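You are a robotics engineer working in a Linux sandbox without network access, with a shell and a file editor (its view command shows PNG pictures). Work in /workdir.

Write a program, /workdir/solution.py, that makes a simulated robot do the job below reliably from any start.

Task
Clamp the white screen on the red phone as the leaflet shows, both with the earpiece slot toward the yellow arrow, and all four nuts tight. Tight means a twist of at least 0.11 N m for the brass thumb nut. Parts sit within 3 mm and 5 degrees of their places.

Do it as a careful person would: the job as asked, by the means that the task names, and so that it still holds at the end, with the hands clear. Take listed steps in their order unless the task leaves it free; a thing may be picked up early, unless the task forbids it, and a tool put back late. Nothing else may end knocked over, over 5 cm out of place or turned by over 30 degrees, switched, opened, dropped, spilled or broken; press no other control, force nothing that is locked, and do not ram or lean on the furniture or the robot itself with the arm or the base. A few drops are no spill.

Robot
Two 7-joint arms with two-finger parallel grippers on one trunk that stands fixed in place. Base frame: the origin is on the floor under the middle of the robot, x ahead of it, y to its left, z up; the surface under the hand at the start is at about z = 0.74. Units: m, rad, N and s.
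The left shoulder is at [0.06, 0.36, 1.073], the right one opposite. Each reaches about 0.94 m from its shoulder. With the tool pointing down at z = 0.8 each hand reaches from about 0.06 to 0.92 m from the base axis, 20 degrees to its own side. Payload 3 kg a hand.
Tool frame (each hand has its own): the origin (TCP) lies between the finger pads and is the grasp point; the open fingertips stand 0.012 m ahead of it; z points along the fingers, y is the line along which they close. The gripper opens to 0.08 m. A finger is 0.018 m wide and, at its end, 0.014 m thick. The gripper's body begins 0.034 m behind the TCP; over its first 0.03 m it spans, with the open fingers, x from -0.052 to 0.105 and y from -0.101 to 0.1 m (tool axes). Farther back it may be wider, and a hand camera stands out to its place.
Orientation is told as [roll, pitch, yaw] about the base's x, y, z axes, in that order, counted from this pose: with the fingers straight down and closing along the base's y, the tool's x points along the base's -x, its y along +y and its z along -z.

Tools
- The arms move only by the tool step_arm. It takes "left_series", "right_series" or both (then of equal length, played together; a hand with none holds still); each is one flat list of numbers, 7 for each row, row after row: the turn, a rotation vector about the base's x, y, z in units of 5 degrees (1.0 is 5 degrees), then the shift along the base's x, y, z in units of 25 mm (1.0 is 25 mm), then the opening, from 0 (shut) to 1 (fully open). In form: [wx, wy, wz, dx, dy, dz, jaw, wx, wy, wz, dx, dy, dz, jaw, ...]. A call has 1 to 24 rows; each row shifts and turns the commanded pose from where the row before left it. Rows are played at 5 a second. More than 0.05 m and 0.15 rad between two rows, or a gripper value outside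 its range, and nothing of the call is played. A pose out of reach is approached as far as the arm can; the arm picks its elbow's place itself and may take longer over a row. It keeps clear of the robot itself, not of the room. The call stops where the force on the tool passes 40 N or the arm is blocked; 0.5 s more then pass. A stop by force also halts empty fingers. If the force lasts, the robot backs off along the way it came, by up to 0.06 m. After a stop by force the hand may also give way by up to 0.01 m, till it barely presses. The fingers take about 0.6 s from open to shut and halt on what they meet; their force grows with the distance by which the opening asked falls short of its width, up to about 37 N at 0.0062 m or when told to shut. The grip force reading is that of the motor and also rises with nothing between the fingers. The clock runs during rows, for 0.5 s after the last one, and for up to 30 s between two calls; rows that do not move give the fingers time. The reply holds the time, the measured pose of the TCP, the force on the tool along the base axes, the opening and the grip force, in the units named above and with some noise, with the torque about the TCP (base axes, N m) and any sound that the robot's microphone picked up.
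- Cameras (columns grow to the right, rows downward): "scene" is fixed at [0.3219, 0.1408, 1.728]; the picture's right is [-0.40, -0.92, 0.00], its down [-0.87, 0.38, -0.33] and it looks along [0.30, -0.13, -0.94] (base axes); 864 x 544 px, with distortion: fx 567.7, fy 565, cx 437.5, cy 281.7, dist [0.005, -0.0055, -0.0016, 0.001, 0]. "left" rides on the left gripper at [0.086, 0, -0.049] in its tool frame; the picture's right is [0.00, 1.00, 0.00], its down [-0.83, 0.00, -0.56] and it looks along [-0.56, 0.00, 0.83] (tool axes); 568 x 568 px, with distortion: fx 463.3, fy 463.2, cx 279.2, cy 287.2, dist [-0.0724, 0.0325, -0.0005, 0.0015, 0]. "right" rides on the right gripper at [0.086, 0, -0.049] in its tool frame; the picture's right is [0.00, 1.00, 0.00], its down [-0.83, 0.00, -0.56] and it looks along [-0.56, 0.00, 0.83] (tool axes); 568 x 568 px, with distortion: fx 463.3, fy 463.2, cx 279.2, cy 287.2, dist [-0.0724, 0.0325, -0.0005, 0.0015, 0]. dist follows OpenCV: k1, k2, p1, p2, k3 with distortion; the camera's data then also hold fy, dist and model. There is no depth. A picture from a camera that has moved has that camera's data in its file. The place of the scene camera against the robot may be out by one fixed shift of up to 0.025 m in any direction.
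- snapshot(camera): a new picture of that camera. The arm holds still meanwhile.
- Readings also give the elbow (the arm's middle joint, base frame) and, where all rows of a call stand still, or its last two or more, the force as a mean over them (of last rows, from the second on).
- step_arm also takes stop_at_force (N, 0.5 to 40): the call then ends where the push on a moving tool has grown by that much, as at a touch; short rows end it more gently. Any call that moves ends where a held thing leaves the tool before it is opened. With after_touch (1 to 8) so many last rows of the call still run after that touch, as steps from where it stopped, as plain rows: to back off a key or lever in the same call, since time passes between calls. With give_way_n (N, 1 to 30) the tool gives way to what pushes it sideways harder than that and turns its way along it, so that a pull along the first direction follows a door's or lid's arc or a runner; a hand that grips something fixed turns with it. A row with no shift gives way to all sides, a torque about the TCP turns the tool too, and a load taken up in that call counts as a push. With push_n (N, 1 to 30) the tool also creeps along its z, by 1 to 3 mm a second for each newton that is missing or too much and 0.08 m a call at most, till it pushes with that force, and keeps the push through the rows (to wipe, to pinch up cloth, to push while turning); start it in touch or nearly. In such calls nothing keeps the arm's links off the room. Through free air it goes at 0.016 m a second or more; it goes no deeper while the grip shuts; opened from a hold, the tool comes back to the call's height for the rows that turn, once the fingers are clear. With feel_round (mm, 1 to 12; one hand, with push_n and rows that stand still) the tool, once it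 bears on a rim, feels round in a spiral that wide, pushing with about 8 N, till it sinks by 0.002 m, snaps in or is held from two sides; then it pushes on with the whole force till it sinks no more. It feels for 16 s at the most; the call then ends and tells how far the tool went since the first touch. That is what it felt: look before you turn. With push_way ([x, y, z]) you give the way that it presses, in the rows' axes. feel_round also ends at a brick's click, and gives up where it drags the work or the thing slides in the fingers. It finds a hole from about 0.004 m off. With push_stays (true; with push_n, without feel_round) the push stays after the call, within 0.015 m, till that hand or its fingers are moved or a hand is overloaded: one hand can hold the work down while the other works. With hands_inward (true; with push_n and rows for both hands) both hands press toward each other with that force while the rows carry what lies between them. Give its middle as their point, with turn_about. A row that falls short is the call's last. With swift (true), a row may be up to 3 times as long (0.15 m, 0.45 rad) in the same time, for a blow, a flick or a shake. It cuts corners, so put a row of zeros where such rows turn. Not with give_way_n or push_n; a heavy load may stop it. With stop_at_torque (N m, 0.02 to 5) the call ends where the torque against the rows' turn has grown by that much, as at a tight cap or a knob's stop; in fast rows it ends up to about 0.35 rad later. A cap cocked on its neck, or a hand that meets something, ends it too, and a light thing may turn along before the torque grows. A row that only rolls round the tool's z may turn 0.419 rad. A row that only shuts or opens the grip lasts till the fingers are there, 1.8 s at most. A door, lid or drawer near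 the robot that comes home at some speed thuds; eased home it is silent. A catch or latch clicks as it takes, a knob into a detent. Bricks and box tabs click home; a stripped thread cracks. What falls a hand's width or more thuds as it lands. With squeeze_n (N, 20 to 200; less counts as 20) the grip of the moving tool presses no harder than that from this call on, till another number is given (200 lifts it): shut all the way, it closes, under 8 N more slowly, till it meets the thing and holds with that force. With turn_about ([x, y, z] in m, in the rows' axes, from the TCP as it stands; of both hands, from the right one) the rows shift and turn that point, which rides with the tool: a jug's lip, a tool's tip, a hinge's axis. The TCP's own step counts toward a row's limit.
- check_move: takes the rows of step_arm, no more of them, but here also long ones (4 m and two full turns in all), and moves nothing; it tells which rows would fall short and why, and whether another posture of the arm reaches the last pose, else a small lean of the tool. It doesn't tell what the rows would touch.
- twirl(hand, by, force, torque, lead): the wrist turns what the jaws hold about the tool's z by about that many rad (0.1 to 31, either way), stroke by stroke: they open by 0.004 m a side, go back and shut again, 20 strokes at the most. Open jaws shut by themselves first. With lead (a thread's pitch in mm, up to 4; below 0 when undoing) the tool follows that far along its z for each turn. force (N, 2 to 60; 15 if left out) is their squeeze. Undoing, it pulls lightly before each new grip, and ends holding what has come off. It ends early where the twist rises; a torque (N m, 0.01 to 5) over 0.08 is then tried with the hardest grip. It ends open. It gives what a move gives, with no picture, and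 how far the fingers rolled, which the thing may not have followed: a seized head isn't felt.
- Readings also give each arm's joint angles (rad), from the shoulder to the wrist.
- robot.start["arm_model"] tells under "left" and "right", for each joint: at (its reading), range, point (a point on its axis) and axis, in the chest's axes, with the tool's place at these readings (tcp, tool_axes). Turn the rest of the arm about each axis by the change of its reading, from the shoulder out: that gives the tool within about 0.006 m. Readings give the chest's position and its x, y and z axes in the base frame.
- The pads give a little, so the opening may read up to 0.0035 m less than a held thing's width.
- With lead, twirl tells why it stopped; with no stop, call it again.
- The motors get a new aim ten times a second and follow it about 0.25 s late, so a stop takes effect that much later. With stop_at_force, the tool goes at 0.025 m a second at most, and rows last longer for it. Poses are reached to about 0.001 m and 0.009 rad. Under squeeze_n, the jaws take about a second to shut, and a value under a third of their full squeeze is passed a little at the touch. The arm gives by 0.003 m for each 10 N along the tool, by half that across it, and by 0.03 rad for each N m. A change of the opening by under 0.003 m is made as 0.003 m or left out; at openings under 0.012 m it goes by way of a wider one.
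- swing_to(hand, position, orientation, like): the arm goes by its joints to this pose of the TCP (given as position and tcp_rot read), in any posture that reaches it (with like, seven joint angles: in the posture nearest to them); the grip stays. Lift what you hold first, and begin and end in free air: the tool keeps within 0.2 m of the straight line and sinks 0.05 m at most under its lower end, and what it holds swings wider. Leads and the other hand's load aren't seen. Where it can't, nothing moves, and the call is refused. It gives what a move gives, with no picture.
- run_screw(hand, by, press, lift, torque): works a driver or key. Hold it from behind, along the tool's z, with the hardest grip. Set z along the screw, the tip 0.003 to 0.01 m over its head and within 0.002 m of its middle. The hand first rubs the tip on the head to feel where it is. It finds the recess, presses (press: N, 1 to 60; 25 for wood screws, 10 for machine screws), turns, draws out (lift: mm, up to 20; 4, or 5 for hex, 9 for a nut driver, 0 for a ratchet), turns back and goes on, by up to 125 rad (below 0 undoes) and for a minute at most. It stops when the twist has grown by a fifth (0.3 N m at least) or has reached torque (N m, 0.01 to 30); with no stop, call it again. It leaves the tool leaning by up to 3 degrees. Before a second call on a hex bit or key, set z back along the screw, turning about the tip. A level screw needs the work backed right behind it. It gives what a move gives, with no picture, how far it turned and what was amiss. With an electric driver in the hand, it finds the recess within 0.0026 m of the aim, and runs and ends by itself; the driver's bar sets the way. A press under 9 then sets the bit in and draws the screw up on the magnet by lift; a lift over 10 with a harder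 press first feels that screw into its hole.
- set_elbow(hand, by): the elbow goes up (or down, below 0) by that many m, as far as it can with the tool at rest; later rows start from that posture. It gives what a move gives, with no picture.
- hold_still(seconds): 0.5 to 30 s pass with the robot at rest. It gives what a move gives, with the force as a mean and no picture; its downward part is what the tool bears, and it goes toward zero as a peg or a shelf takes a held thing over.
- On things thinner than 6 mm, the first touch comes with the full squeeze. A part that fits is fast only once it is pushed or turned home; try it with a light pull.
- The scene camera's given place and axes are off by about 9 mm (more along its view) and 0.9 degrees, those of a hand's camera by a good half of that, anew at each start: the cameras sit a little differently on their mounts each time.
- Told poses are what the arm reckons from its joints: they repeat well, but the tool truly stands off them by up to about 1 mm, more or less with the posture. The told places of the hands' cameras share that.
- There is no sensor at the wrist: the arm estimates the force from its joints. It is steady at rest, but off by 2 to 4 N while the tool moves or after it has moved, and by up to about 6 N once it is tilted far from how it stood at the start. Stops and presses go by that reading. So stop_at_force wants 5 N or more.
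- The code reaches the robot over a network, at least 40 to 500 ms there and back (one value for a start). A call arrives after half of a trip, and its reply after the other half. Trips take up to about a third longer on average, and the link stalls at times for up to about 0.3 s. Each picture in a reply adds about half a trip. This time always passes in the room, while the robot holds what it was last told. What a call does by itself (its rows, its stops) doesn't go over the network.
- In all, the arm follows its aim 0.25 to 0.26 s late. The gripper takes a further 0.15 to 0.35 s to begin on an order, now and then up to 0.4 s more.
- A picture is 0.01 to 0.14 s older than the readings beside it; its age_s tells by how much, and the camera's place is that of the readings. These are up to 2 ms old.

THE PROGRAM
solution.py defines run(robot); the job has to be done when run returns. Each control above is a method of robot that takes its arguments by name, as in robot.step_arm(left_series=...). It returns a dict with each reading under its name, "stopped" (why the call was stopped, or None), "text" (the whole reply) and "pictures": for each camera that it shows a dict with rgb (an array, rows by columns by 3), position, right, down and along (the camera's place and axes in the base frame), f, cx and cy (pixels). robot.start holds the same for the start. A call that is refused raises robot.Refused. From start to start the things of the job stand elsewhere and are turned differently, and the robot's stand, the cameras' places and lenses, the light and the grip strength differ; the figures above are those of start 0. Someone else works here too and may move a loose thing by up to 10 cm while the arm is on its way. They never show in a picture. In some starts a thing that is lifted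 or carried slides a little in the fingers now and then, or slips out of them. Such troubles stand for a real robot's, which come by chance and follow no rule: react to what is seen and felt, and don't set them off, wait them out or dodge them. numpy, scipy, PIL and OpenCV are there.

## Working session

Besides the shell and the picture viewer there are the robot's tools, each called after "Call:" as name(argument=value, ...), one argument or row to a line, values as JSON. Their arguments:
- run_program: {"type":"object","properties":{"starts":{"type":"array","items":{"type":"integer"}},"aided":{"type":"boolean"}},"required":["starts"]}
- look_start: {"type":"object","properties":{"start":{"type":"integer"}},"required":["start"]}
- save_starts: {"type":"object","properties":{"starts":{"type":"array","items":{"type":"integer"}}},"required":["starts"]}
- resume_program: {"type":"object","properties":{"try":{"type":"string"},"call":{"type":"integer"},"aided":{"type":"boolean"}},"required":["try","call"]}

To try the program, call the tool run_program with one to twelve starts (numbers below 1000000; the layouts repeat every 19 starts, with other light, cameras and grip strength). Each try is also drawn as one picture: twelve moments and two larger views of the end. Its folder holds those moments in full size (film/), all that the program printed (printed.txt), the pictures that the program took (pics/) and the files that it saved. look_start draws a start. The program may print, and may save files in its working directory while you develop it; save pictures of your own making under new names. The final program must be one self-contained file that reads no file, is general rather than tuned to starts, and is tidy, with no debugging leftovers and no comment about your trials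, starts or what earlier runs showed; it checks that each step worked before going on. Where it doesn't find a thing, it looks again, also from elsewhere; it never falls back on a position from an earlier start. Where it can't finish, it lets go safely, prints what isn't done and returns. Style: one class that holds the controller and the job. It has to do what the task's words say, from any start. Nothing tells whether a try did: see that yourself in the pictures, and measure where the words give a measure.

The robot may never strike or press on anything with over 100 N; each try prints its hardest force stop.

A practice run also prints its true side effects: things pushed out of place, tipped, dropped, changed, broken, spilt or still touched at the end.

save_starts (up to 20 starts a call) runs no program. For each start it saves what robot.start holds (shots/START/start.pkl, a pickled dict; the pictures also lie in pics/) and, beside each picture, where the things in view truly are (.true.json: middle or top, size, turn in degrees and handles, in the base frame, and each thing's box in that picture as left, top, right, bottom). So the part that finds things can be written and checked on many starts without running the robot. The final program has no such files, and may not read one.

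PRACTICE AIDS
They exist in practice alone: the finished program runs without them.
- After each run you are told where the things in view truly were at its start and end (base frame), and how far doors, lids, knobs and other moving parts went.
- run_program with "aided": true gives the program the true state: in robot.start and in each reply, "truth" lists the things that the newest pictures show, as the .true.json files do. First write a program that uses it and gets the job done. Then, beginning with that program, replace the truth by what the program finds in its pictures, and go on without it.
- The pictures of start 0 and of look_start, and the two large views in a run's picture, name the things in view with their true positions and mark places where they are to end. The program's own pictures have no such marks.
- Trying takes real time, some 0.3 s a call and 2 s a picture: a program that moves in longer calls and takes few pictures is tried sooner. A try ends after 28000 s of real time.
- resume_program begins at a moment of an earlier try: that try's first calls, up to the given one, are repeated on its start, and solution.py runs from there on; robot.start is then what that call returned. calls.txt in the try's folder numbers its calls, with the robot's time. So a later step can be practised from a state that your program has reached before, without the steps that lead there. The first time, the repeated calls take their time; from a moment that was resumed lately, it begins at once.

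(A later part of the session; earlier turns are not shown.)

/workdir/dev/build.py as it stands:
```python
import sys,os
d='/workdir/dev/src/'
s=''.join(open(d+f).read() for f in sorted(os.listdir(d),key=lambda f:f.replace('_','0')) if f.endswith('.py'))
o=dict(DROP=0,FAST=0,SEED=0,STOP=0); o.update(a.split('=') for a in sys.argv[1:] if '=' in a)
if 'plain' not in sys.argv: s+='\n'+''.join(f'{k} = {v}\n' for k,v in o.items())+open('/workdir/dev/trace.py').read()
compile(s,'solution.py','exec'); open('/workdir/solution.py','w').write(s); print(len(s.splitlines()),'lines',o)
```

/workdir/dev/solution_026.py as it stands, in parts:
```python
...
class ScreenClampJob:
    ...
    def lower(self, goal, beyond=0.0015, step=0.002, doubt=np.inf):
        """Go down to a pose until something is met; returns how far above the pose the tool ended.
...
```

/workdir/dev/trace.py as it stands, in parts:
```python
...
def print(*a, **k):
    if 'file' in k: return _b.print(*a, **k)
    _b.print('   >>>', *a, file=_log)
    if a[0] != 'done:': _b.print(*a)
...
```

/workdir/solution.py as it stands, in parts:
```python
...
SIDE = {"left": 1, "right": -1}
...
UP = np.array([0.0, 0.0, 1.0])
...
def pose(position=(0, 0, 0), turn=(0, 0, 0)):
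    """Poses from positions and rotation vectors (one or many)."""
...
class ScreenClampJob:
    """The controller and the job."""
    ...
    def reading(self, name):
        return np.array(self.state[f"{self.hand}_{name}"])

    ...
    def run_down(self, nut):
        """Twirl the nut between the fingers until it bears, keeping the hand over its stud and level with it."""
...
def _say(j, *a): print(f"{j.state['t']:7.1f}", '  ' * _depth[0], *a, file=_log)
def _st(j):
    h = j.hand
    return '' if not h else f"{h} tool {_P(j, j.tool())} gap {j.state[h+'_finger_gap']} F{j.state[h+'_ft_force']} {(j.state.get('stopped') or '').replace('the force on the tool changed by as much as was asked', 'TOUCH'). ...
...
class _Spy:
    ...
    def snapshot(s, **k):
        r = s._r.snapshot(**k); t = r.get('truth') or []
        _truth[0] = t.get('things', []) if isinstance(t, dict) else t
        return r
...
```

```bash
cd /workdir && cat > dev/resume2.py <<'E'
"""python3 dev/resume2.py EXPFILE : solution.py = traced source + experiment(j) on a bare job object (for resuming plain runs)"""
import sys,subprocess
subprocess.run(['python3','/workdir/dev/build.py',*sys.argv[2:]])
open('/workdir/solution.py','a').write(open(sys.argv[1]).read()+'''
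def run(robot):
    shot = dict(right=(1, 0, 0), down=(0, 1, 0), along=(0, 0, 1), position=(1, 0, 0))
    spy = _Spy(robot); spy.start = {**robot.start, 'pictures': dict(left=shot, right=shot, scene=shot)}
    j = ScreenClampJob(spy); j.gap = {h: float(robot.start[h + '_finger_gap']) for h in SIDE}
    try: experiment(j)
    except Exception: _tb.print_exc(file=_log); raise
''')
E
cat > /tmp/e1.py <<'E'
def experiment(j):
    j.clamp = pose((0.7684, 0.0999, 0.746), -np.pi / 2 * UP); j.hand = 'left'
    _say(j, j.state['text'][:900]); _say(j, _st(j), j.reading('joint angles'))
    tw0 = j.robot._r.twirl
    def tw(**k):
        r = tw0(**k); _say(j, r['text'][:700].replace('\n', ' | ')); _say(j, r['left_joint angles'])
        j.robot.snapshot(camera='scene'); _say(j, [(t['name'][:9], t['centre'], t['yaw']) for t in _truth[0] if 'clamp' in t['name'] or 'plate' in t['name']])
        return r
    j.robot.twirl = tw
    j.run_down(SimpleNamespace(seat=1))
E
python3 dev/resume2.py /tmp/e1.py
```

```text
1953 lines {'DROP': 0, 'FAST': 0, 'SEED': 0, 'STOP': 0}
```

Call:
resume_program(
  try="026_start303",
  call=315,
  aided=true,
)

```text
start 303: the program ran to its end; ended at 1020 s after 14 calls; force stops 0; side effects: none; picture: runs/028_start303/film.png
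truly, at the start (base frame, m): green rubber pad middle [0.759, 0.305, 0.756], turned -90.0 degrees; red phone body middle [0.659, -0.105, 0.758], turned -90.0 degrees; white phone screen middle [0.659, 0.305, 0.756], turned -90.0 degrees; orange rubber pad middle [0.759, -0.105, 0.756], turned -90.0 degrees; aluminium pressure plate middle [0.859, 0.305, 0.758], turned -90.0 degrees; black clamp bar middle [0.867, -0.199, 0.75], turned -94.0 degrees; black clamp bar middle [0.862, -0.064, 0.75], turned 170.0 degrees; brass thumb nut middle [0.66, 0.139, 0.753], turned 39.0 degrees; brass thumb nut middle [0.605, 0.049, 0.753], turned -133.0 degrees; brass thumb nut middle [0.558, 0.101, 0.747], turned 62.0 degrees; brass thumb nut middle [0.602, -0.161, 0.753], turned 111.0 degrees; black barrel plug middle [0.558, -0.404, 0.745], turned -90.0 degrees; black lead middle [0.452, -0.43, 0.742]; blue screen clamp middle [0.769, 0.1, 0.777], turned -90.0 degrees
truly, at the end (base frame, m): green rubber pad middle [0.764, 0.098, 0.762], turned -93.0 degrees; red phone body middle [0.764, 0.097, 0.769], turned -92.0 degrees; white phone screen middle [0.764, 0.097, 0.773], turned -92.0 degrees; orange rubber pad middle [0.764, 0.097, 0.777], turned -93.0 degrees; aluminium pressure plate middle [0.764, 0.098, 0.784], turned 87.0 degrees; black clamp bar middle [0.765, 0.133, 0.792], turned -93.0 degrees; black clamp bar middle [0.762, 0.062, 0.792], turned 87.0 degrees; brass thumb nut middle [0.66, 0.139, 0.753], turned 39.0 degrees; brass thumb nut middle [0.724, 0.135, 0.804], turned 133.0 degrees; brass thumb nut middle [0.602, -0.161, 0.753], turned 111.0 degrees; blue screen clamp middle [0.764, 0.098, 0.777], turned -93.0 degrees; grey work board middle [0.859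, 0.1, 0.747], turned -90.0 degrees; leaflet middle [1.018, 0.1, 0.879], turned -90.0 degrees; blue lead middle [0.452, -0.546, 0.742]; red lead middle [0.452, -0.662, 0.742]; blue wide plug middle [0.558, -0.572, 0.744], turned -90.0 degrees
```

```bash
cd /workdir && cat runs/028_start303/trace.txt | cut -c1-900
```

```text
  821.5  t: 821.5
left_position: [0.8096, 0.0643, 0.8185]
left_tcp_rot: [0.0, -0.032, -0.005]
left_ft_force: [0.5, -1.0, 1.8]
left_moment: [0.11, -0.13, 0.15]
left_finger_gap: 0.0217
left_finger_force: 27.9
left_joint angles: [0.375, 1.25, 0.007, 0.717, -0.019, 1.147, 0.38]
left_elbow: [0.3628, 0.2401, 1.095]
right_position: [0.4198, -0.601, 1.0189]
right_tcp_rot: [0.0, 0.002, 0.0]
right_ft_force: [-0.1, -1.9, 0.1]
right_moment: [0.39, 0.04, -0.14]
right_finger_gap: 0.0802
right_finger_force: 0.0
right_joint angles: [-0.159, -0.304, -0.422, 2.515, -0.157, 0.913, -0.469]
right_elbow: [0.0319, -0.3899, 1.3969]
left joints allow a turn about the tool's z of: [4.189, -1.745]
chest position: [-0.0001, 0.0, 1.0729]
chest axes: [[1.0, 0.0, 0.0], [0.0, 1.0, 0.0], [0.0, 0.0, 1.0]]
stopped in row 6 (left hand): the force on the tool changed by as much as was asked; the commanded pose now lies on the row's 
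  821.5  left tool [35.6, 41.2, 72.5] yaw-90.3 z[0.0, 0.03, -1.0] gap 0.0217 F[0.5, -1.0, 1.8] TOUCH [ 0.375  1.25   0.007  0.717 -0.019  1.147  0.38 ]
  821.5    t: 830.4 | left_position: [0.8106, 0.0644, 0.8182] | left_tcp_rot: [0.005, 0.03, -3.005] | left_ft_force: [0.2, 0.0, 0.2] | left_mean force: [0.09, -0.02, 0.25] | left_moment: [0.13, 0.01, 0.02] | left_finger_gap: 0.035 | left_finger_force: 0.1 | left_joint angles: [0.237, 1.292, 0.358, 0.681, -0.382, 1.185, -2.525] | left_elbow: [0.369, 0.2549, 1.0861] | right_position: [0.4198, -0.601, 1.0189] | right_tcp_rot: [0.0, 0.002, 0.0] | right_ft_force: [-0.5, -1.8, -0.5] | right_mean force: [-0.49, -1.6, -0.47] | right_moment: [0.34, -0.09, -0.09] | right_finger_gap: 0.0802 | right_finger_force: 0.3 | right_joint angles: [-0.161, -0.304, -0.422, 2.515, -0.157, 0.913, -0.469] | right_elbow: [0.0319, -0.3899, 1.3969] | chest position: 
  821.5    [0.237, 1.292, 0.358, 0.681, -0.382, 1.185, -2.525]
  821.5    [('aluminium', [0.768, 0.1, 0.784], 90.0), ('black cla', [0.767, 0.135, 0.792], -90.0), ('black cla', [0.768, 0.064, 0.792], 89.0), ('blue scre', [0.768, 0.1, 0.777], -90.0)]
  830.4  twirl -> (3, 0.06, 15) (3.002, False) strokes 2 j7 -2.525 left tool [35.5, 42.2, 72.2] yaw97.8 z[0.0, 0.03, -1.0] gap 0.035 F[0.2, 0.0, 0.2] 
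  830.4    t: 897.5 | left_position: [0.8104, 0.0641, 0.8176] | left_tcp_rot: [-0.007, 0.036, 2.569] | left_ft_force: [0.7, -0.2, 0.3] | left_mean force: [0.43, -0.39, -0.24] | left_moment: [0.19, -0.08, -0.06] | left_finger_gap: 0.035 | left_finger_force: 0.1 | left_joint angles: [0.206, 1.278, 0.407, 0.724, -0.424, 1.157, -3.22] | left_elbow: [0.3711, 0.261, 1.092] | right_position: [0.4198, -0.6009, 1.0189] | right_tcp_rot: [0.0, 0.002, 0.0] | right_ft_force: [0.0, -0.7, 1.3] | right_mean force: [-0.15, -0.59, 1.3] | right_moment: [0.28, 0.05, -0.01] | right_finger_gap: 0.0802 | right_finger_force: 0.0 | right_joint angles: [-0.161, -0.304, -0.422, 2.515, -0.157, 0.913, -0.469] | right_elbow: [0.0319, -0.3899, 1.3969] | chest position: 
  830.4    [0.206, 1.278, 0.407, 0.724, -0.424, 1.157, -3.22]
  830.4    [('aluminium', [0.768, 0.1, 0.784], 90.0), ('black cla', [0.767, 0.135, 0.792], -90.0), ('black cla', [0.768, 0.064, 0.792], 89.0), ('blue scre', [0.768, 0.1, 0.777], -90.0)]
  900.1  twirl -> (22, 0.06, 15) (13.282, False) strokes None j7 -2.215 left tool [35.8, 41.6, 70.8] yaw116.8 z[0.01, 0.03, -1.0] gap 0.035 F[-0.3, -0.2, -0.3] 
  900.1    t: 960.5 | left_position: [0.8091, 0.0638, 0.8172] | left_tcp_rot: [0.0, 0.032, 2.553] | left_ft_force: [-0.3, -0.4, -1.3] | left_mean force: [-0.17, -0.58, -2.29] | left_moment: [0.04, -0.14, 0.02] | left_finger_gap: 0.0369 | left_finger_force: 0.1 | left_joint angles: [0.204, 1.285, 0.419, 0.716, -0.428, 1.171, -3.238] | left_elbow: [0.3709, 0.261, 1.0899] | right_position: [0.4198, -0.6009, 1.0189] | right_tcp_rot: [0.0, 0.002, 0.0] | right_ft_force: [-1.4, -1.5, -0.9] | right_mean force: [-1.44, -1.62, -0.76] | right_moment: [0.48, -0.22, 0.0] | right_finger_gap: 0.0802 | right_finger_force: 0.1 | right_joint angles: [-0.161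, -0.304, -0.421, 2.515, -0.157, 0.913, -0.469] | right_elbow: [0.0319, -0.3899, 1.3969] | chest posit
  900.1    [0.204, 1.285, 0.419, 0.716, -0.428, 1.171, -3.238]
  900.1    [('aluminium', [0.768, 0.1, 0.784], 90.0), ('black cla', [0.767, 0.135, 0.792], -91.0), ('black cla', [0.767, 0.064, 0.792], 89.0), ('blue scre', [0.768, 0.1, 0.777], -90.0)]
  963.3  twirl -> (22, 0.06, 15) (13.614, False) strokes None j7 -2.234 left tool [35.8, 41.0, 71.0] yaw115.8 z[0.01, 0.02, -1.0] gap 0.0369 F[-0.2, -0.5, -0.2] 
  966.5    t: 1018.3 | left_position: [0.8047, 0.06, 0.8125] | left_tcp_rot: [-0.001, -0.019, -0.485] | left_ft_force: [0.1, -0.4, 0.0] | left_mean force: [0.41, -0.44, -0.07] | left_moment: [0.14, -0.13, 0.03] | left_finger_gap: 0.0369 | left_finger_force: 0.0 | left_joint angles: [0.379, 1.248, 0.01, 0.731, -0.005, 1.143, -0.103] | left_elbow: [0.3629, 0.2388, 1.0947] | right_position: [0.4198, -0.6009, 1.0189] | right_tcp_rot: [0.0, 0.002, 0.0] | right_ft_force: [0.8, -0.1, 0.0] | right_mean force: [0.79, 0.05, -0.01] | right_moment: [0.26, 0.2, -0.02] | right_finger_gap: 0.0802 | right_finger_force: 0.0 | right_joint angles: [-0.162, -0.304, -0.421, 2.515, -0.157, 0.913, -0.469] | right_elbow: [0.0319, -0.3899, 1.3969] | chest position
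  966.5    [0.379, 1.248, 0.01, 0.731, -0.005, 1.143, -0.103]
  966.5    [('aluminium', [0.764, 0.098, 0.784], 87.0), ('black cla', [0.765, 0.133, 0.792], -93.0), ('black cla', [0.762, 0.062, 0.792], 87.0), ('blue scre', [0.764, 0.098, 0.777], -93.0)]
 1018.3  twirl -> (22, 0.06, 15) (8.116, True) strokes 5 j7 -0.103 left tool [39.9, 36.3, 66.5] yaw-117.8  gap 0.0369 F[0.1, -0.4, 0.0] TWIST
```

```bash
cd /workdir && python3 - <<'E'
C=[l.split() for l in open('runs/026_start304/calls.txt')]; t=0
for c in C:
    d=float(c[1])-t; t=float(c[1])
    print(('\n%s p:'%c[0]) if c[-1]=='snapshot' else '%s%.1f'%('T' if c[-1]=='twirl' else '',d),end=' ')
E
cat runs/026_start304/printed.txt | head -20
```

```text
3.1 3.2 
3 p: 6.3 
5 p: 4.4 
7 p: 2.9 
9 p: 3.0 
11 p: 4.0 0.8 
14 p: 5.9 
16 p: 4.8 1.1 3.3 2.7 5.1 
22 p: 3.7 
24 p: 3.0 
26 p: 3.0 
28 p: 3.2 
30 p: 6.6 
32 p: 5.1 1.1 12.5 
36 p: 3.0 
38 p: 10.8 
40 p: 3.0 
42 p: 3.4 
44 p: 3.0 
46 p: 2.7 
48 p: 3.0 
50 p: 8.2 2.7 4.3 
54 p: 3.0 
56 p: 6.5 
58 p: 2.9 
60 p: 2.7 
62 p: 3.0 
64 p: 8.2 
66 p: 1.0 5.1 1.1 1.0 1.1 1.2 1.6 0.9 1.7 1.7 
77 p: 1.0 1.1 3.9 1.4 1.5 1.2 
84 p: 2.8 
86 p: 1.0 5.1 1.0 1.1 1.1 1.1 1.6 0.9 2.2 1.7 
97 p: 1.0 1.0 1.1 1.1 1.1 3.2 1.5 1.5 1.1 
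107 p: 3.0 
109 p: 1.0 5.1 1.1 1.0 1.9 0.9 2.1 1.6 
118 p: 1.0 2.7 1.5 1.5 1.1 
124 p: 4.0 2.7 4.6 
128 p: 1.0 5.1 1.1 1.1 1.1 1.1 1.9 0.9 1.7 1.6 
139 p: 1.0 1.1 2.0 1.9 1.5 1.1 
146 p: 3.8 2.7 4.8 
150 p: 1.0 5.1 1.6 0.9 5.5 
156 p: 1.1 2.8 1.5 1.4 1.2 2.2 
163 p: 2.9 
165 p: 6.8 
167 p: 1.0 5.5 1.1 1.1 1.1 1.1 1.5 0.9 3.9 2.5 
178 p: 1.8 1.0 1.1 1.7 1.5 1.5 0.9 
186 p: 5.2 2.8 5.5 
190 p: 1.0 5.1 1.0 1.1 1.1 1.1 1.5 0.8 3.1 1.7 
201 p: 1.0 1.0 1.1 3.3 1.8 1.5 0.9 
209 p: 4.0 
211 p: 0.9 5.1 1.2 1.0 1.1 1.0 1.5 0.9 2.9 1.3 
222 p: 1.0 1.1 1.1 1.1 1.1 3.3 1.4 1.5 0.9 
232 p: 5.5 
234 p: 2.9 
236 p: 3.7 
238 p: 1.1 5.1 1.0 1.1 1.1 1.5 0.9 2.6 1.0 
248 p: 1.0 1.1 1.1 1.1 1.1 2.1 T17.4 T69.5 2.3 T79.3 T76.4 1.0 1.1 T12.6 0.9 
264 p: 5.7 
266 p: 3.0 
268 p: 4.6 
270 p: 1.0 5.0 1.1 1.1 1.0 1.1 1.5 0.9 1.7 1.3 
281 p: 1.0 1.0 1.1 1.2 2.2 T18.6 T71.0 2.3 T69.5 2.3 T24.6 0.9 
294 p: 4.9 
296 p: 3.0 
298 p: 6.8 
300 p: 1.0 5.1 1.1 1.1 1.1 1.5 0.9 1.5 2.4 
310 p: 1.7 1.0 1.1 1.1 1.1 2.1 T17.1 T69.7 2.3 T70.5 2.3 T25.3 0.9 
324 p: 3.7 
326 p: 3.0 
328 p: 7.1 
330 p: 1.0 5.1 1.0 1.1 1.7 0.8 1.8 1.5 
339 p: 1.0 1.1 1.0 1.1 1.3 2.0 T16.5 T70.6 2.3 T69.2 2.3 T27.3 1.0 
353 p: 2.4 
355 p: 2.9 
357 p: 3.6 2.1 1.2 1.0 1.1 1.1 T12.7 0.9 1.9 2.1 T12.7 1.1 1.7 2.0 1.2 T12.7 0.9 2.1 2.0 1.1 1.1 1.1 1.1 T12.8 1.0 1.7 2.1 T12.8 1.1 2.0 2.1 1.1 T12.8 1.0 1.7 2.1 1.1 1.0 1.1 1.1 T12.8 0.9 2.1 2.0 T13.1 0.9 5.5 0.8 2.7 done: finding the clamp and the parts
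done: freeing the nuts
done: fitting the green pad
done: fitting the phone
done: fitting the screen
done: fitting the orange pad
done: fitting the plate
done: fitting the bars
done: fitting the nuts
done: tightening the nuts
```

```bash
cd /workdir && cat > solution.py <<'E'
def run(robot):
    s = robot.start
    print(s["stopped"], {k: v for k, v in s.items() if k in ("t", "left_position", "right_position", "left_ft_force", "right_ft_force")})
    print(s["text"].split("chest axes")[-1][60:600])
E
```

```text
(no output)
```

Call:
resume_program(
  try="026_start304",
  call=258,
)

```text
start 304: the program ran to its end; ended at 643 s after 0 calls; force stops 1, the hardest at 40 N; side effects: none; picture: runs/029_start304/film.png
truly, at the start (base frame, m): green rubber pad middle [0.659, 0.205, 0.756], turned -90.0 degrees; red phone body middle [0.559, -0.205, 0.758], turned -90.0 degrees; white phone screen middle [0.559, 0.205, 0.756], turned -90.0 degrees; orange rubber pad middle [0.659, -0.205, 0.756], turned -90.0 degrees; aluminium pressure plate middle [0.759, 0.205, 0.758], turned -90.0 degrees; black clamp bar middle [0.761, -0.175, 0.75], turned -90.0 degrees; black clamp bar middle [0.753, -0.326, 0.75], turned -38.0 degrees; brass thumb nut middle [0.571, 0.083, 0.753], turned 161.0 degrees; brass thumb nut middle [0.568, 0.01, 0.753], turned -2.0 degrees; brass thumb nut middle [0.522, -0.012, 0.753], turned 63.0 degrees; brass thumb nut middle [0.763, -0.123, 0.753], turned -165.0 degrees; blue screen clamp middle [0.669, 0.0, 0.777], turned -90.0 degrees; grey work board middle [0.759, 0.0, 0.747], turned -90.0 degrees
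truly, at the end (base frame, m): green rubber pad middle [0.669, 0.0, 0.762], turned -90.0 degrees; red phone body middle [0.669, 0.0, 0.769], turned -90.0 degrees; white phone screen middle [0.669, 0.0, 0.774], turned -90.0 degrees; orange rubber pad middle [0.669, -0.001, 0.778], turned -90.0 degrees; aluminium pressure plate middle [0.669, 0.001, 0.784], turned -90.0 degrees; black clamp bar middle [0.669, -0.037, 0.793], turned -90.0 degrees; black clamp bar middle [0.67, 0.035, 0.793], turned -90.0 degrees; brass thumb nut middle [0.571, 0.083, 0.753], turned 161.0 degrees; brass thumb nut middle [0.568, 0.01, 0.753], turned -2.0 degrees; brass thumb nut middle [0.627, 0.036, 0.806], turned -12.0 degrees; brass thumb nut middle [0.763, -0.123, 0.753], turned -165.0 degrees; blue screen clamp middle [0.669, 0.0, 0.777], turned -90.0 degrees; grey work board middle [0.759, 0.0, 0.747], turned -90.0 degrees; leaflet middle [0.918, 0.0, 0.879], turned -90.0 degrees
None {'t': 643.4, 'left_position': [0.4203, 0.6013, 1.0199], 'left_ft_force': [-0.7, 0.5, 1.7], 'right_position': [0.6268, 0.0363, 0.8146], 'right_ft_force': [0.8, -1.6, 1.0]}
so far: 1, the hardest at 40 N
fingers rolled: 6.074
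strokes: 11
```

Call:
resume_program(
  try="026_start304",
  call=255,
)

```text
start 304: the program ran to its end; ended at 492 s after 0 calls; force stops 1, the hardest at 40 N; side effects: none; picture: runs/030_start304/film.png
truly, at the start (base frame, m): green rubber pad middle [0.659, 0.205, 0.756], turned -90.0 degrees; red phone body middle [0.559, -0.205, 0.758], turned -90.0 degrees; white phone screen middle [0.559, 0.205, 0.756], turned -90.0 degrees; orange rubber pad middle [0.659, -0.205, 0.756], turned -90.0 degrees; aluminium pressure plate middle [0.759, 0.205, 0.758], turned -90.0 degrees; black clamp bar middle [0.761, -0.175, 0.75], turned -90.0 degrees; black clamp bar middle [0.753, -0.326, 0.75], turned -38.0 degrees; brass thumb nut middle [0.571, 0.083, 0.753], turned 161.0 degrees; brass thumb nut middle [0.568, 0.01, 0.753], turned -2.0 degrees; brass thumb nut middle [0.522, -0.012, 0.753], turned 63.0 degrees; brass thumb nut middle [0.763, -0.123, 0.753], turned -165.0 degrees; blue screen clamp middle [0.669, 0.0, 0.777], turned -90.0 degrees; grey work board middle [0.759, 0.0, 0.747], turned -90.0 degrees
truly, at the end (base frame, m): green rubber pad middle [0.669, 0.0, 0.762], turned -90.0 degrees; red phone body middle [0.669, 0.0, 0.769], turned -90.0 degrees; white phone screen middle [0.669, 0.0, 0.774], turned -90.0 degrees; orange rubber pad middle [0.669, 0.0, 0.778], turned -90.0 degrees; aluminium pressure plate middle [0.669, 0.001, 0.784], turned -90.0 degrees; black clamp bar middle [0.669, -0.037, 0.793], turned -90.0 degrees; black clamp bar middle [0.669, 0.035, 0.793], turned -90.0 degrees; brass thumb nut middle [0.571, 0.083, 0.753], turned 161.0 degrees; brass thumb nut middle [0.568, 0.01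, 0.753], turned -2.0 degrees; brass thumb nut middle [0.627, 0.036, 0.81], turned -150.0 degrees; brass thumb nut middle [0.763, -0.123, 0.753], turned -165.0 degrees; blue screen clamp middle [0.669, 0.0, 0.777], turned -90.0 degrees; grey work board middle [0.759, 0.0, 0.747], turned -90.0 degrees; leaflet middle [0.918, 0.0, 0.879], turned -90.0 degrees
None {'t': 492.3, 'left_position': [0.4203, 0.6012, 1.0199], 'left_ft_force': [-1.9, 0.4, 0.8], 'right_position': [0.6266, 0.0362, 0.8178], 'right_ft_force': [0.5, -3.1, 0.3]}
so far: 1, the hardest at 40 N
fingers rolled: 3.002
strokes: 3
```

Call:
resume_program(
  try="026_start304",
  call=155,
)

```text
start 304: the program ran to its end; ended at 313 s after 0 calls; force stops 1, the hardest at 40 N; side effects: clamp plate is still touched; picture: runs/031_start304/film.png
truly, at the start (base frame, m): green rubber pad middle [0.659, 0.205, 0.756], turned -90.0 degrees; red phone body middle [0.559, -0.205, 0.758], turned -90.0 degrees; white phone screen middle [0.559, 0.205, 0.756], turned -90.0 degrees; orange rubber pad middle [0.659, -0.205, 0.756], turned -90.0 degrees; aluminium pressure plate middle [0.759, 0.205, 0.758], turned -90.0 degrees; black clamp bar middle [0.761, -0.175, 0.75], turned -90.0 degrees; black clamp bar middle [0.753, -0.326, 0.75], turned -38.0 degrees; brass thumb nut middle [0.571, 0.083, 0.753], turned 161.0 degrees; brass thumb nut middle [0.568, 0.01, 0.753], turned -2.0 degrees; brass thumb nut middle [0.522, -0.012, 0.753], turned 63.0 degrees; brass thumb nut middle [0.763, -0.123, 0.753], turned -165.0 degrees; blue screen clamp middle [0.669, 0.0, 0.777], turned -90.0 degrees; grey work board middle [0.759, 0.0, 0.747], turned -90.0 degrees
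truly, at the end (base frame, m): green rubber pad middle [0.669, 0.0, 0.762], turned -90.0 degrees; red phone body middle [0.67, 0.0, 0.769], turned -90.0 degrees; white phone screen middle [0.669, 0.0, 0.774], turned -90.0 degrees; orange rubber pad middle [0.669, 0.0, 0.778], turned -90.0 degrees; aluminium pressure plate middle [0.439, -0.051, 0.78], turned -90.0 degrees; black clamp bar middle [0.761, -0.175, 0.75], turned -90.0 degrees; black clamp bar middle [0.753, -0.326, 0.75], turned -38.0 degrees; brass thumb nut middle [0.571, 0.083, 0.753], turned 161.0 degrees; brass thumb nut middle [0.568, 0.01, 0.753], turned -2.0 degrees; brass thumb nut middle [0.522, -0.012, 0.753], turned 63.0 degrees; brass thumb nut middle [0.763, -0.123, 0.753], turned -165.0 degrees; blue screen clamp middle [0.669, 0.0, 0.777], turned -90.0 degrees; blue slim plug middle [0.457, -0.62, 0.744], turned -90.0 degrees; black barrel plug middle [0.458, -0.556, 0.745], turned -90.0 degrees; blue wide plug middle [0.458, -0.672, 0.744], turned -90.0 degrees; blue lead middle [0.353, -0.646, 0.742]
None {'t': 312.8, 'left_position': [0.4397, -0.0083, 0.7939], 'left_ft_force': [-0.4, -1.2, -2.4], 'right_position': [0.4197, -0.6006, 1.02], 'right_ft_force': [-0.2, -2.1, 1.8]}

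stops so far: 1, the hardest at 40 N
```

Call:
resume_program(
  try="026_start304",
  call=66,
)

```text
start 304: the program ran to its end; ended at 165 s after 0 calls; force stops 1, the hardest at 40 N; side effects: none; picture: runs/032_start304/film.png
truly, at the start (base frame, m): green rubber pad middle [0.659, 0.205, 0.756], turned -90.0 degrees; red phone body middle [0.559, -0.205, 0.758], turned -90.0 degrees; white phone screen middle [0.559, 0.205, 0.756], turned -90.0 degrees; orange rubber pad middle [0.659, -0.205, 0.756], turned -90.0 degrees; aluminium pressure plate middle [0.759, 0.205, 0.758], turned -90.0 degrees; black clamp bar middle [0.761, -0.175, 0.75], turned -90.0 degrees; black clamp bar middle [0.753, -0.326, 0.75], turned -38.0 degrees; brass thumb nut middle [0.571, 0.083, 0.753], turned 161.0 degrees; brass thumb nut middle [0.568, 0.01, 0.753], turned -2.0 degrees; brass thumb nut middle [0.522, -0.012, 0.753], turned 63.0 degrees; brass thumb nut middle [0.763, -0.123, 0.753], turned -165.0 degrees; blue screen clamp middle [0.669, 0.0, 0.777], turned -90.0 degrees; grey work board middle [0.759, 0.0, 0.747], turned -90.0 degrees
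truly, at the end (base frame, m): green rubber pad middle [0.659, 0.205, 0.756], turned -90.0 degrees; red phone body middle [0.559, -0.205, 0.758], turned -90.0 degrees; white phone screen middle [0.559, 0.205, 0.756], turned -90.0 degrees; orange rubber pad middle [0.659, -0.205, 0.756], turned -90.0 degrees; aluminium pressure plate middle [0.759, 0.205, 0.758], turned -90.0 degrees; black clamp bar middle [0.761, -0.175, 0.75], turned -90.0 degrees; black clamp bar middle [0.753, -0.326, 0.75], turned -38.0 degrees; brass thumb nut middle [0.571, 0.083, 0.753], turned 161.0 degrees; brass thumb nut middle [0.568, 0.01, 0.753], turned -2.0 degrees; brass thumb nut middle [0.522, -0.012, 0.753], turned 63.0 degrees; brass thumb nut middle [0.763, -0.123, 0.753], turned -165.0 degrees; blue screen clamp middle [0.669, 0.0, 0.777], turned -90.0 degrees; grey work board middle [0.759, 0.0, 0.747], turned -90.0 degrees; blue slim plug middle [0.457, -0.62, 0.744], turned -90.0 degrees; black barrel plug middle [0.458, -0.556, 0.745], turned -90.0 degrees; blue wide plug middle [0.458, -0.672, 0.744], turned -90.0 degrees
None {'t': 164.6, 'left_position': [0.6607, 0.2063, 0.8452], 'left_ft_force': [-0.1, -0.6, -0.3], 'right_position': [0.4204, -0.6001, 1.0215], 'right_ft_force': [1.1, -2.4, 0.2]}
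```

```bash
cd /workdir && cat > solution.py <<'E'
def run(robot):
    s = robot.start
    print(s["stopped"], {k: v for k, v in s.items() if k.endswith(("position", "force", "angles", "rot", "elbow", "gap"))})
    print(s["text"].split("chest axes")[-1][50:600])
E
grep -n -E "feel_height|lower|calibrate" runs/027_start304/trace.txt | head -8 | cut -c1-200
```

```text
1:   41.1        lower -> 0.4 left tool [1.9, -0.0, 26.8] yaw-90.0  gap 0.02 F[-0.3, -0.1, 2.7] TOUCH
2:   42.2      feel_height -> 746.4 1
3:   42.2    calibrate -> left [669.6, 0.9, 746.4] yaw-89.6  lens [ 4.8  1.4 -8.3]
4:   79.0        lower -> -0.7 right tool [-0.3, 0.5, 25.7] yaw-89.6  gap 0.02 F[0.6, -2.0, 2.4] TOUCH
5:   80.1      feel_height -> 745.7 1
6:   80.1    calibrate -> right [668.6, -0.6, 745.7] yaw-89.9  lens [-1.   1.6 -0.7]
31:  176.4        lower -> -1.1 left tool [-206.2, -8.0, 21.8] yaw179.6 z[-0.0, -0.04, -1.0] gap 0.072 F[-1.8, -0.3, 1.7] 
36:  195.2      lower -> 0.6 left tool [0.3, -0.1, 29.6] yaw-179.8  gap 0.0572 F[-0.4, 0.3, 1.5] TOUCH
```

Call:
resume_program(
  try="026_start304",
  call=33,
)

```text
start 304: the program ran to its end; ended at 78 s after 0 calls; force stops 1, the hardest at 40 N; side effects: none; picture: runs/033_start304/film.png
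truly, at the start (base frame, m): green rubber pad middle [0.659, 0.205, 0.756], turned -90.0 degrees; red phone body middle [0.559, -0.205, 0.758], turned -90.0 degrees; white phone screen middle [0.559, 0.205, 0.756], turned -90.0 degrees; orange rubber pad middle [0.659, -0.205, 0.756], turned -90.0 degrees; aluminium pressure plate middle [0.759, 0.205, 0.758], turned -90.0 degrees; black clamp bar middle [0.761, -0.175, 0.75], turned -90.0 degrees; black clamp bar middle [0.753, -0.326, 0.75], turned -38.0 degrees; brass thumb nut middle [0.571, 0.083, 0.753], turned 161.0 degrees; brass thumb nut middle [0.568, 0.01, 0.753], turned -2.0 degrees; brass thumb nut middle [0.522, -0.012, 0.753], turned 63.0 degrees; brass thumb nut middle [0.763, -0.123, 0.753], turned -165.0 degrees; blue screen clamp middle [0.669, 0.0, 0.777], turned -90.0 degrees; grey work board middle [0.759, 0.0, 0.747], turned -90.0 degrees
truly, at the end (base frame, m): green rubber pad middle [0.659, 0.205, 0.756], turned -90.0 degrees; red phone body middle [0.559, -0.205, 0.758], turned -90.0 degrees; white phone screen middle [0.559, 0.205, 0.756], turned -90.0 degrees; orange rubber pad middle [0.659, -0.205, 0.756], turned -90.0 degrees; aluminium pressure plate middle [0.759, 0.205, 0.758], turned -90.0 degrees; black clamp bar middle [0.761, -0.175, 0.75], turned -90.0 degrees; black clamp bar middle [0.753, -0.326, 0.75], turned -38.0 degrees; brass thumb nut middle [0.571, 0.083, 0.753], turned 161.0 degrees; brass thumb nut middle [0.568, 0.01, 0.753], turned -2.0 degrees; brass thumb nut middle [0.763, -0.123, 0.753], turned -165.0 degrees; blue screen clamp middle [0.669, 0.0, 0.777], turned -90.0 degrees; grey work board middle [0.759, 0.0, 0.747], turned -90.0 degrees; leaflet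 middle [0.918, 0.0, 0.879], turned -90.0 degrees
stopped in row 22 (right hand): the force on the tool changed by as much as was asked; the commanded pose now lies on the row's line, as far along as the tool got {'left_position': [0.4205, 0.5995, 1.0206], 'left_tcp_rot': [-0.002, 0.001, 0.002], 'left_ft_force': [0.1, 0.2, 0.7], 'left_finger_gap': 0.02, 'left_finger_force': 0.0, 'left_joint angles': [-0.075, -0.319, -0.501, 2.512, -0.19, 0.922, -0.438], 'left_elbow': [0.0271, 0.3971, 1.3962], 'right_position': [0.6695, 0.0001, 0.7722], 'right_tcp_rot': [0.0, -0.002, 0.007], 'right_ft_force': [-0.8, 0.9, 1.5], 'right_finger_gap': 0.02, 'right_finger_force': 0.0, 'right_joint angles': [0.518, 0.899, 0.017, 1.499, -0.021, 0.744, 0.538], 'right_elbow': [0.319, -0.2109, 1.2049], 'chest position': [-0.0001, 0.0001, 1.0732]}
0]]
stops so far: 1, the hardest at 40 N
stopped in row 22 (right hand): the force on the tool changed by as much as was asked; the commanded pose now lies on the row's line, as far along as the tool got
```

Call:
resume_program(
  try="026_start304",
  call=17,
)

```text
start 304: the program ran to its end; ended at 40 s after 0 calls; force stops 1, the hardest at 40 N; side effects: none; picture: runs/034_start304/film.png
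truly, at the start (base frame, m): green rubber pad middle [0.659, 0.205, 0.756], turned -90.0 degrees; red phone body middle [0.559, -0.205, 0.758], turned -90.0 degrees; white phone screen middle [0.559, 0.205, 0.756], turned -90.0 degrees; orange rubber pad middle [0.659, -0.205, 0.756], turned -90.0 degrees; aluminium pressure plate middle [0.759, 0.205, 0.758], turned -90.0 degrees; black clamp bar middle [0.761, -0.175, 0.75], turned -90.0 degrees; black clamp bar middle [0.753, -0.326, 0.75], turned -38.0 degrees; brass thumb nut middle [0.571, 0.083, 0.753], turned 161.0 degrees; brass thumb nut middle [0.568, 0.01, 0.753], turned -2.0 degrees; brass thumb nut middle [0.522, -0.012, 0.753], turned 63.0 degrees; brass thumb nut middle [0.763, -0.123, 0.753], turned -165.0 degrees; blue screen clamp middle [0.669, 0.0, 0.777], turned -90.0 degrees; grey work board middle [0.759, 0.0, 0.747], turned -90.0 degrees
truly, at the end (base frame, m): green rubber pad middle [0.659, 0.205, 0.756], turned -90.0 degrees; red phone body middle [0.559, -0.205, 0.758], turned -90.0 degrees; white phone screen middle [0.559, 0.205, 0.756], turned -90.0 degrees; orange rubber pad middle [0.659, -0.205, 0.756], turned -90.0 degrees; aluminium pressure plate middle [0.759, 0.205, 0.758], turned -90.0 degrees; black clamp bar middle [0.761, -0.175, 0.75], turned -90.0 degrees; black clamp bar middle [0.753, -0.326, 0.75], turned -38.0 degrees; brass thumb nut middle [0.571, 0.083, 0.753], turned 161.0 degrees; brass thumb nut middle [0.568, 0.01, 0.753], turned -2.0 degrees; brass thumb nut middle [0.522, -0.012, 0.753], turned 63.0 degrees; brass thumb nut middle [0.763, -0.123, 0.753], turned -165.0 degrees; blue screen clamp middle [0.669, 0.0, 0.777], turned -90.0 degrees;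 grey work board middle [0.759, 0.0, 0.747], turned -90.0 degrees; leaflet middle [0.918, 0.0, 0.879], turned -90.0 degrees; blue slim plug middle [0.457, -0.62, 0.744], turned -90.0 degrees; black barrel plug middle [0.458, -0.556, 0.745], turned -90.0 degrees
stopped in row 20 (left hand): the force on the tool passed its limit at 40 N (the readings are from after the stop); the commanded pose is now the measured one {'left_position': [0.6689, 0.0005, 0.7727], 'left_tcp_rot': [-0.002, -0.005, 0.005], 'left_ft_force': [-0.9, -0.1, 2.9], 'left_finger_gap': 0.02, 'left_finger_force': 0.1, 'left_joint angles': [0.531, 0.892, 0.003, 1.51, -0.007, 0.735, 0.543], 'left_elbow': [0.3171, 0.2091, 1.2071], 'right_position': [0.4205, -0.5999, 1.0199], 'right_tcp_rot': [0.0, 0.0, 0.002], 'right_ft_force': [0.2, -0.8, 1.2], 'right_finger_gap': 0.0801, 'right_finger_force': 0.0, 'right_joint angles': [-0.138, -0.309, -0.443, 2.513, -0.166, 0.915, -0.461], 'right_elbow': [0.031, -0.3919, 1.3969], 'chest position': [-0.0001, 0.0001, 1.0732]}
0]]
stops so far: 1, the hardest at 40 N
stopped in row 20 (left hand): the force on the tool passed its limit at 40 N (the readings are from after the stop); the commanded pose is now the measured one
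```

Call:
resume_program(
  try="026_start304",
  call=16,
)

```text
start 304: the program ran to its end; ended at 35 s after 0 calls; force stops 0; side effects: none; picture: runs/035_start304/film.png
truly, at the start (base frame, m): green rubber pad middle [0.659, 0.205, 0.756], turned -90.0 degrees; red phone body middle [0.559, -0.205, 0.758], turned -90.0 degrees; white phone screen middle [0.559, 0.205, 0.756], turned -90.0 degrees; orange rubber pad middle [0.659, -0.205, 0.756], turned -90.0 degrees; aluminium pressure plate middle [0.759, 0.205, 0.758], turned -90.0 degrees; black clamp bar middle [0.761, -0.175, 0.75], turned -90.0 degrees; black clamp bar middle [0.753, -0.326, 0.75], turned -38.0 degrees; brass thumb nut middle [0.571, 0.083, 0.753], turned 161.0 degrees; brass thumb nut middle [0.568, 0.01, 0.753], turned -2.0 degrees; brass thumb nut middle [0.522, -0.012, 0.753], turned 63.0 degrees; brass thumb nut middle [0.763, -0.123, 0.753], turned -165.0 degrees; blue screen clamp middle [0.669, 0.0, 0.777], turned -90.0 degrees; grey work board middle [0.759, 0.0, 0.747], turned -90.0 degrees
truly, at the end (base frame, m): green rubber pad middle [0.659, 0.205, 0.756], turned -90.0 degrees; red phone body middle [0.559, -0.205, 0.758], turned -90.0 degrees; white phone screen middle [0.559, 0.205, 0.756], turned -90.0 degrees; orange rubber pad middle [0.659, -0.205, 0.756], turned -90.0 degrees; aluminium pressure plate middle [0.759, 0.205, 0.758], turned -90.0 degrees; black clamp bar middle [0.761, -0.175, 0.75], turned -90.0 degrees; black clamp bar middle [0.753, -0.326, 0.75], turned -38.0 degrees; brass thumb nut middle [0.571, 0.083, 0.753], turned 161.0 degrees; brass thumb nut middle [0.522, -0.012, 0.753], turned 63.0 degrees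; brass thumb nut middle [0.763, -0.123, 0.753], turned -165.0 degrees; blue screen clamp middle [0.669, 0.0, 0.777], turned -90.0 degrees; grey work board middle [0.759, 0.0, 0.747], turned -90.0 degrees; leaflet middle [0.918, 0.0, 0.879], turned -90.0 degrees; blue slim plug middle [0.457, -0.62, 0.744], turned -90.0 degrees; black barrel plug middle [0.458, -0.556, 0.745], turned -90.0 degrees; blue wide plug middle [0.458, -0.672, 0.744], turned -90.0 degrees
None {'left_position': [0.6686, 0.0007, 0.8066], 'left_tcp_rot': [-0.002, -0.007, 0.007], 'left_ft_force': [-0.4, 0.0, 1.1], 'left_finger_gap': 0.02, 'left_finger_force': 0.1, 'left_joint angles': [0.531, 0.826, 0.003, 1.534, -0.005, 0.777, 0.543], 'left_elbow': [0.308, 0.2141, 1.2269], 'right_position': [0.4205, -0.6, 1.02], 'right_tcp_rot': [0.0, 0.0, 0.002], 'right_ft_force': [-0.3, -0.6, 1.4], 'right_finger_gap': 0.0801, 'right_finger_force': 0.1, 'right_joint angles': [-0.138, -0.309, -0.443, 2.513, -0.166, 0.915, -0.461], 'right_elbow': [0.0309, -0.392, 1.3971], 'chest position': [-0.0002, 0.0001, 1.0732]}
```

```bash
cd /workdir && python3 - <<'E'
import sys; sys.path.insert(0,'/workdir/dev'); from ed import sub
sub('height = self.lower(tool, 0.015, doubt=0.005)','height = self.lower(tool, 0.015, 0.001, doubt=0.005)')
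E
python3 dev/build.py plain && diff dev/solution_026.py solution.py; cp solution.py dev/solution_036.py; grep -n -E "open\(|pickle|truth|_log|trace" solution.py
```

```text
1818 lines {'DROP': 0, 'FAST': 0, 'SEED': 0, 'STOP': 0}
979c979
<         height = self.lower(tool, 0.015, doubt=0.005)
---
>         height = self.lower(tool, 0.015, 0.001, doubt=0.005)
```

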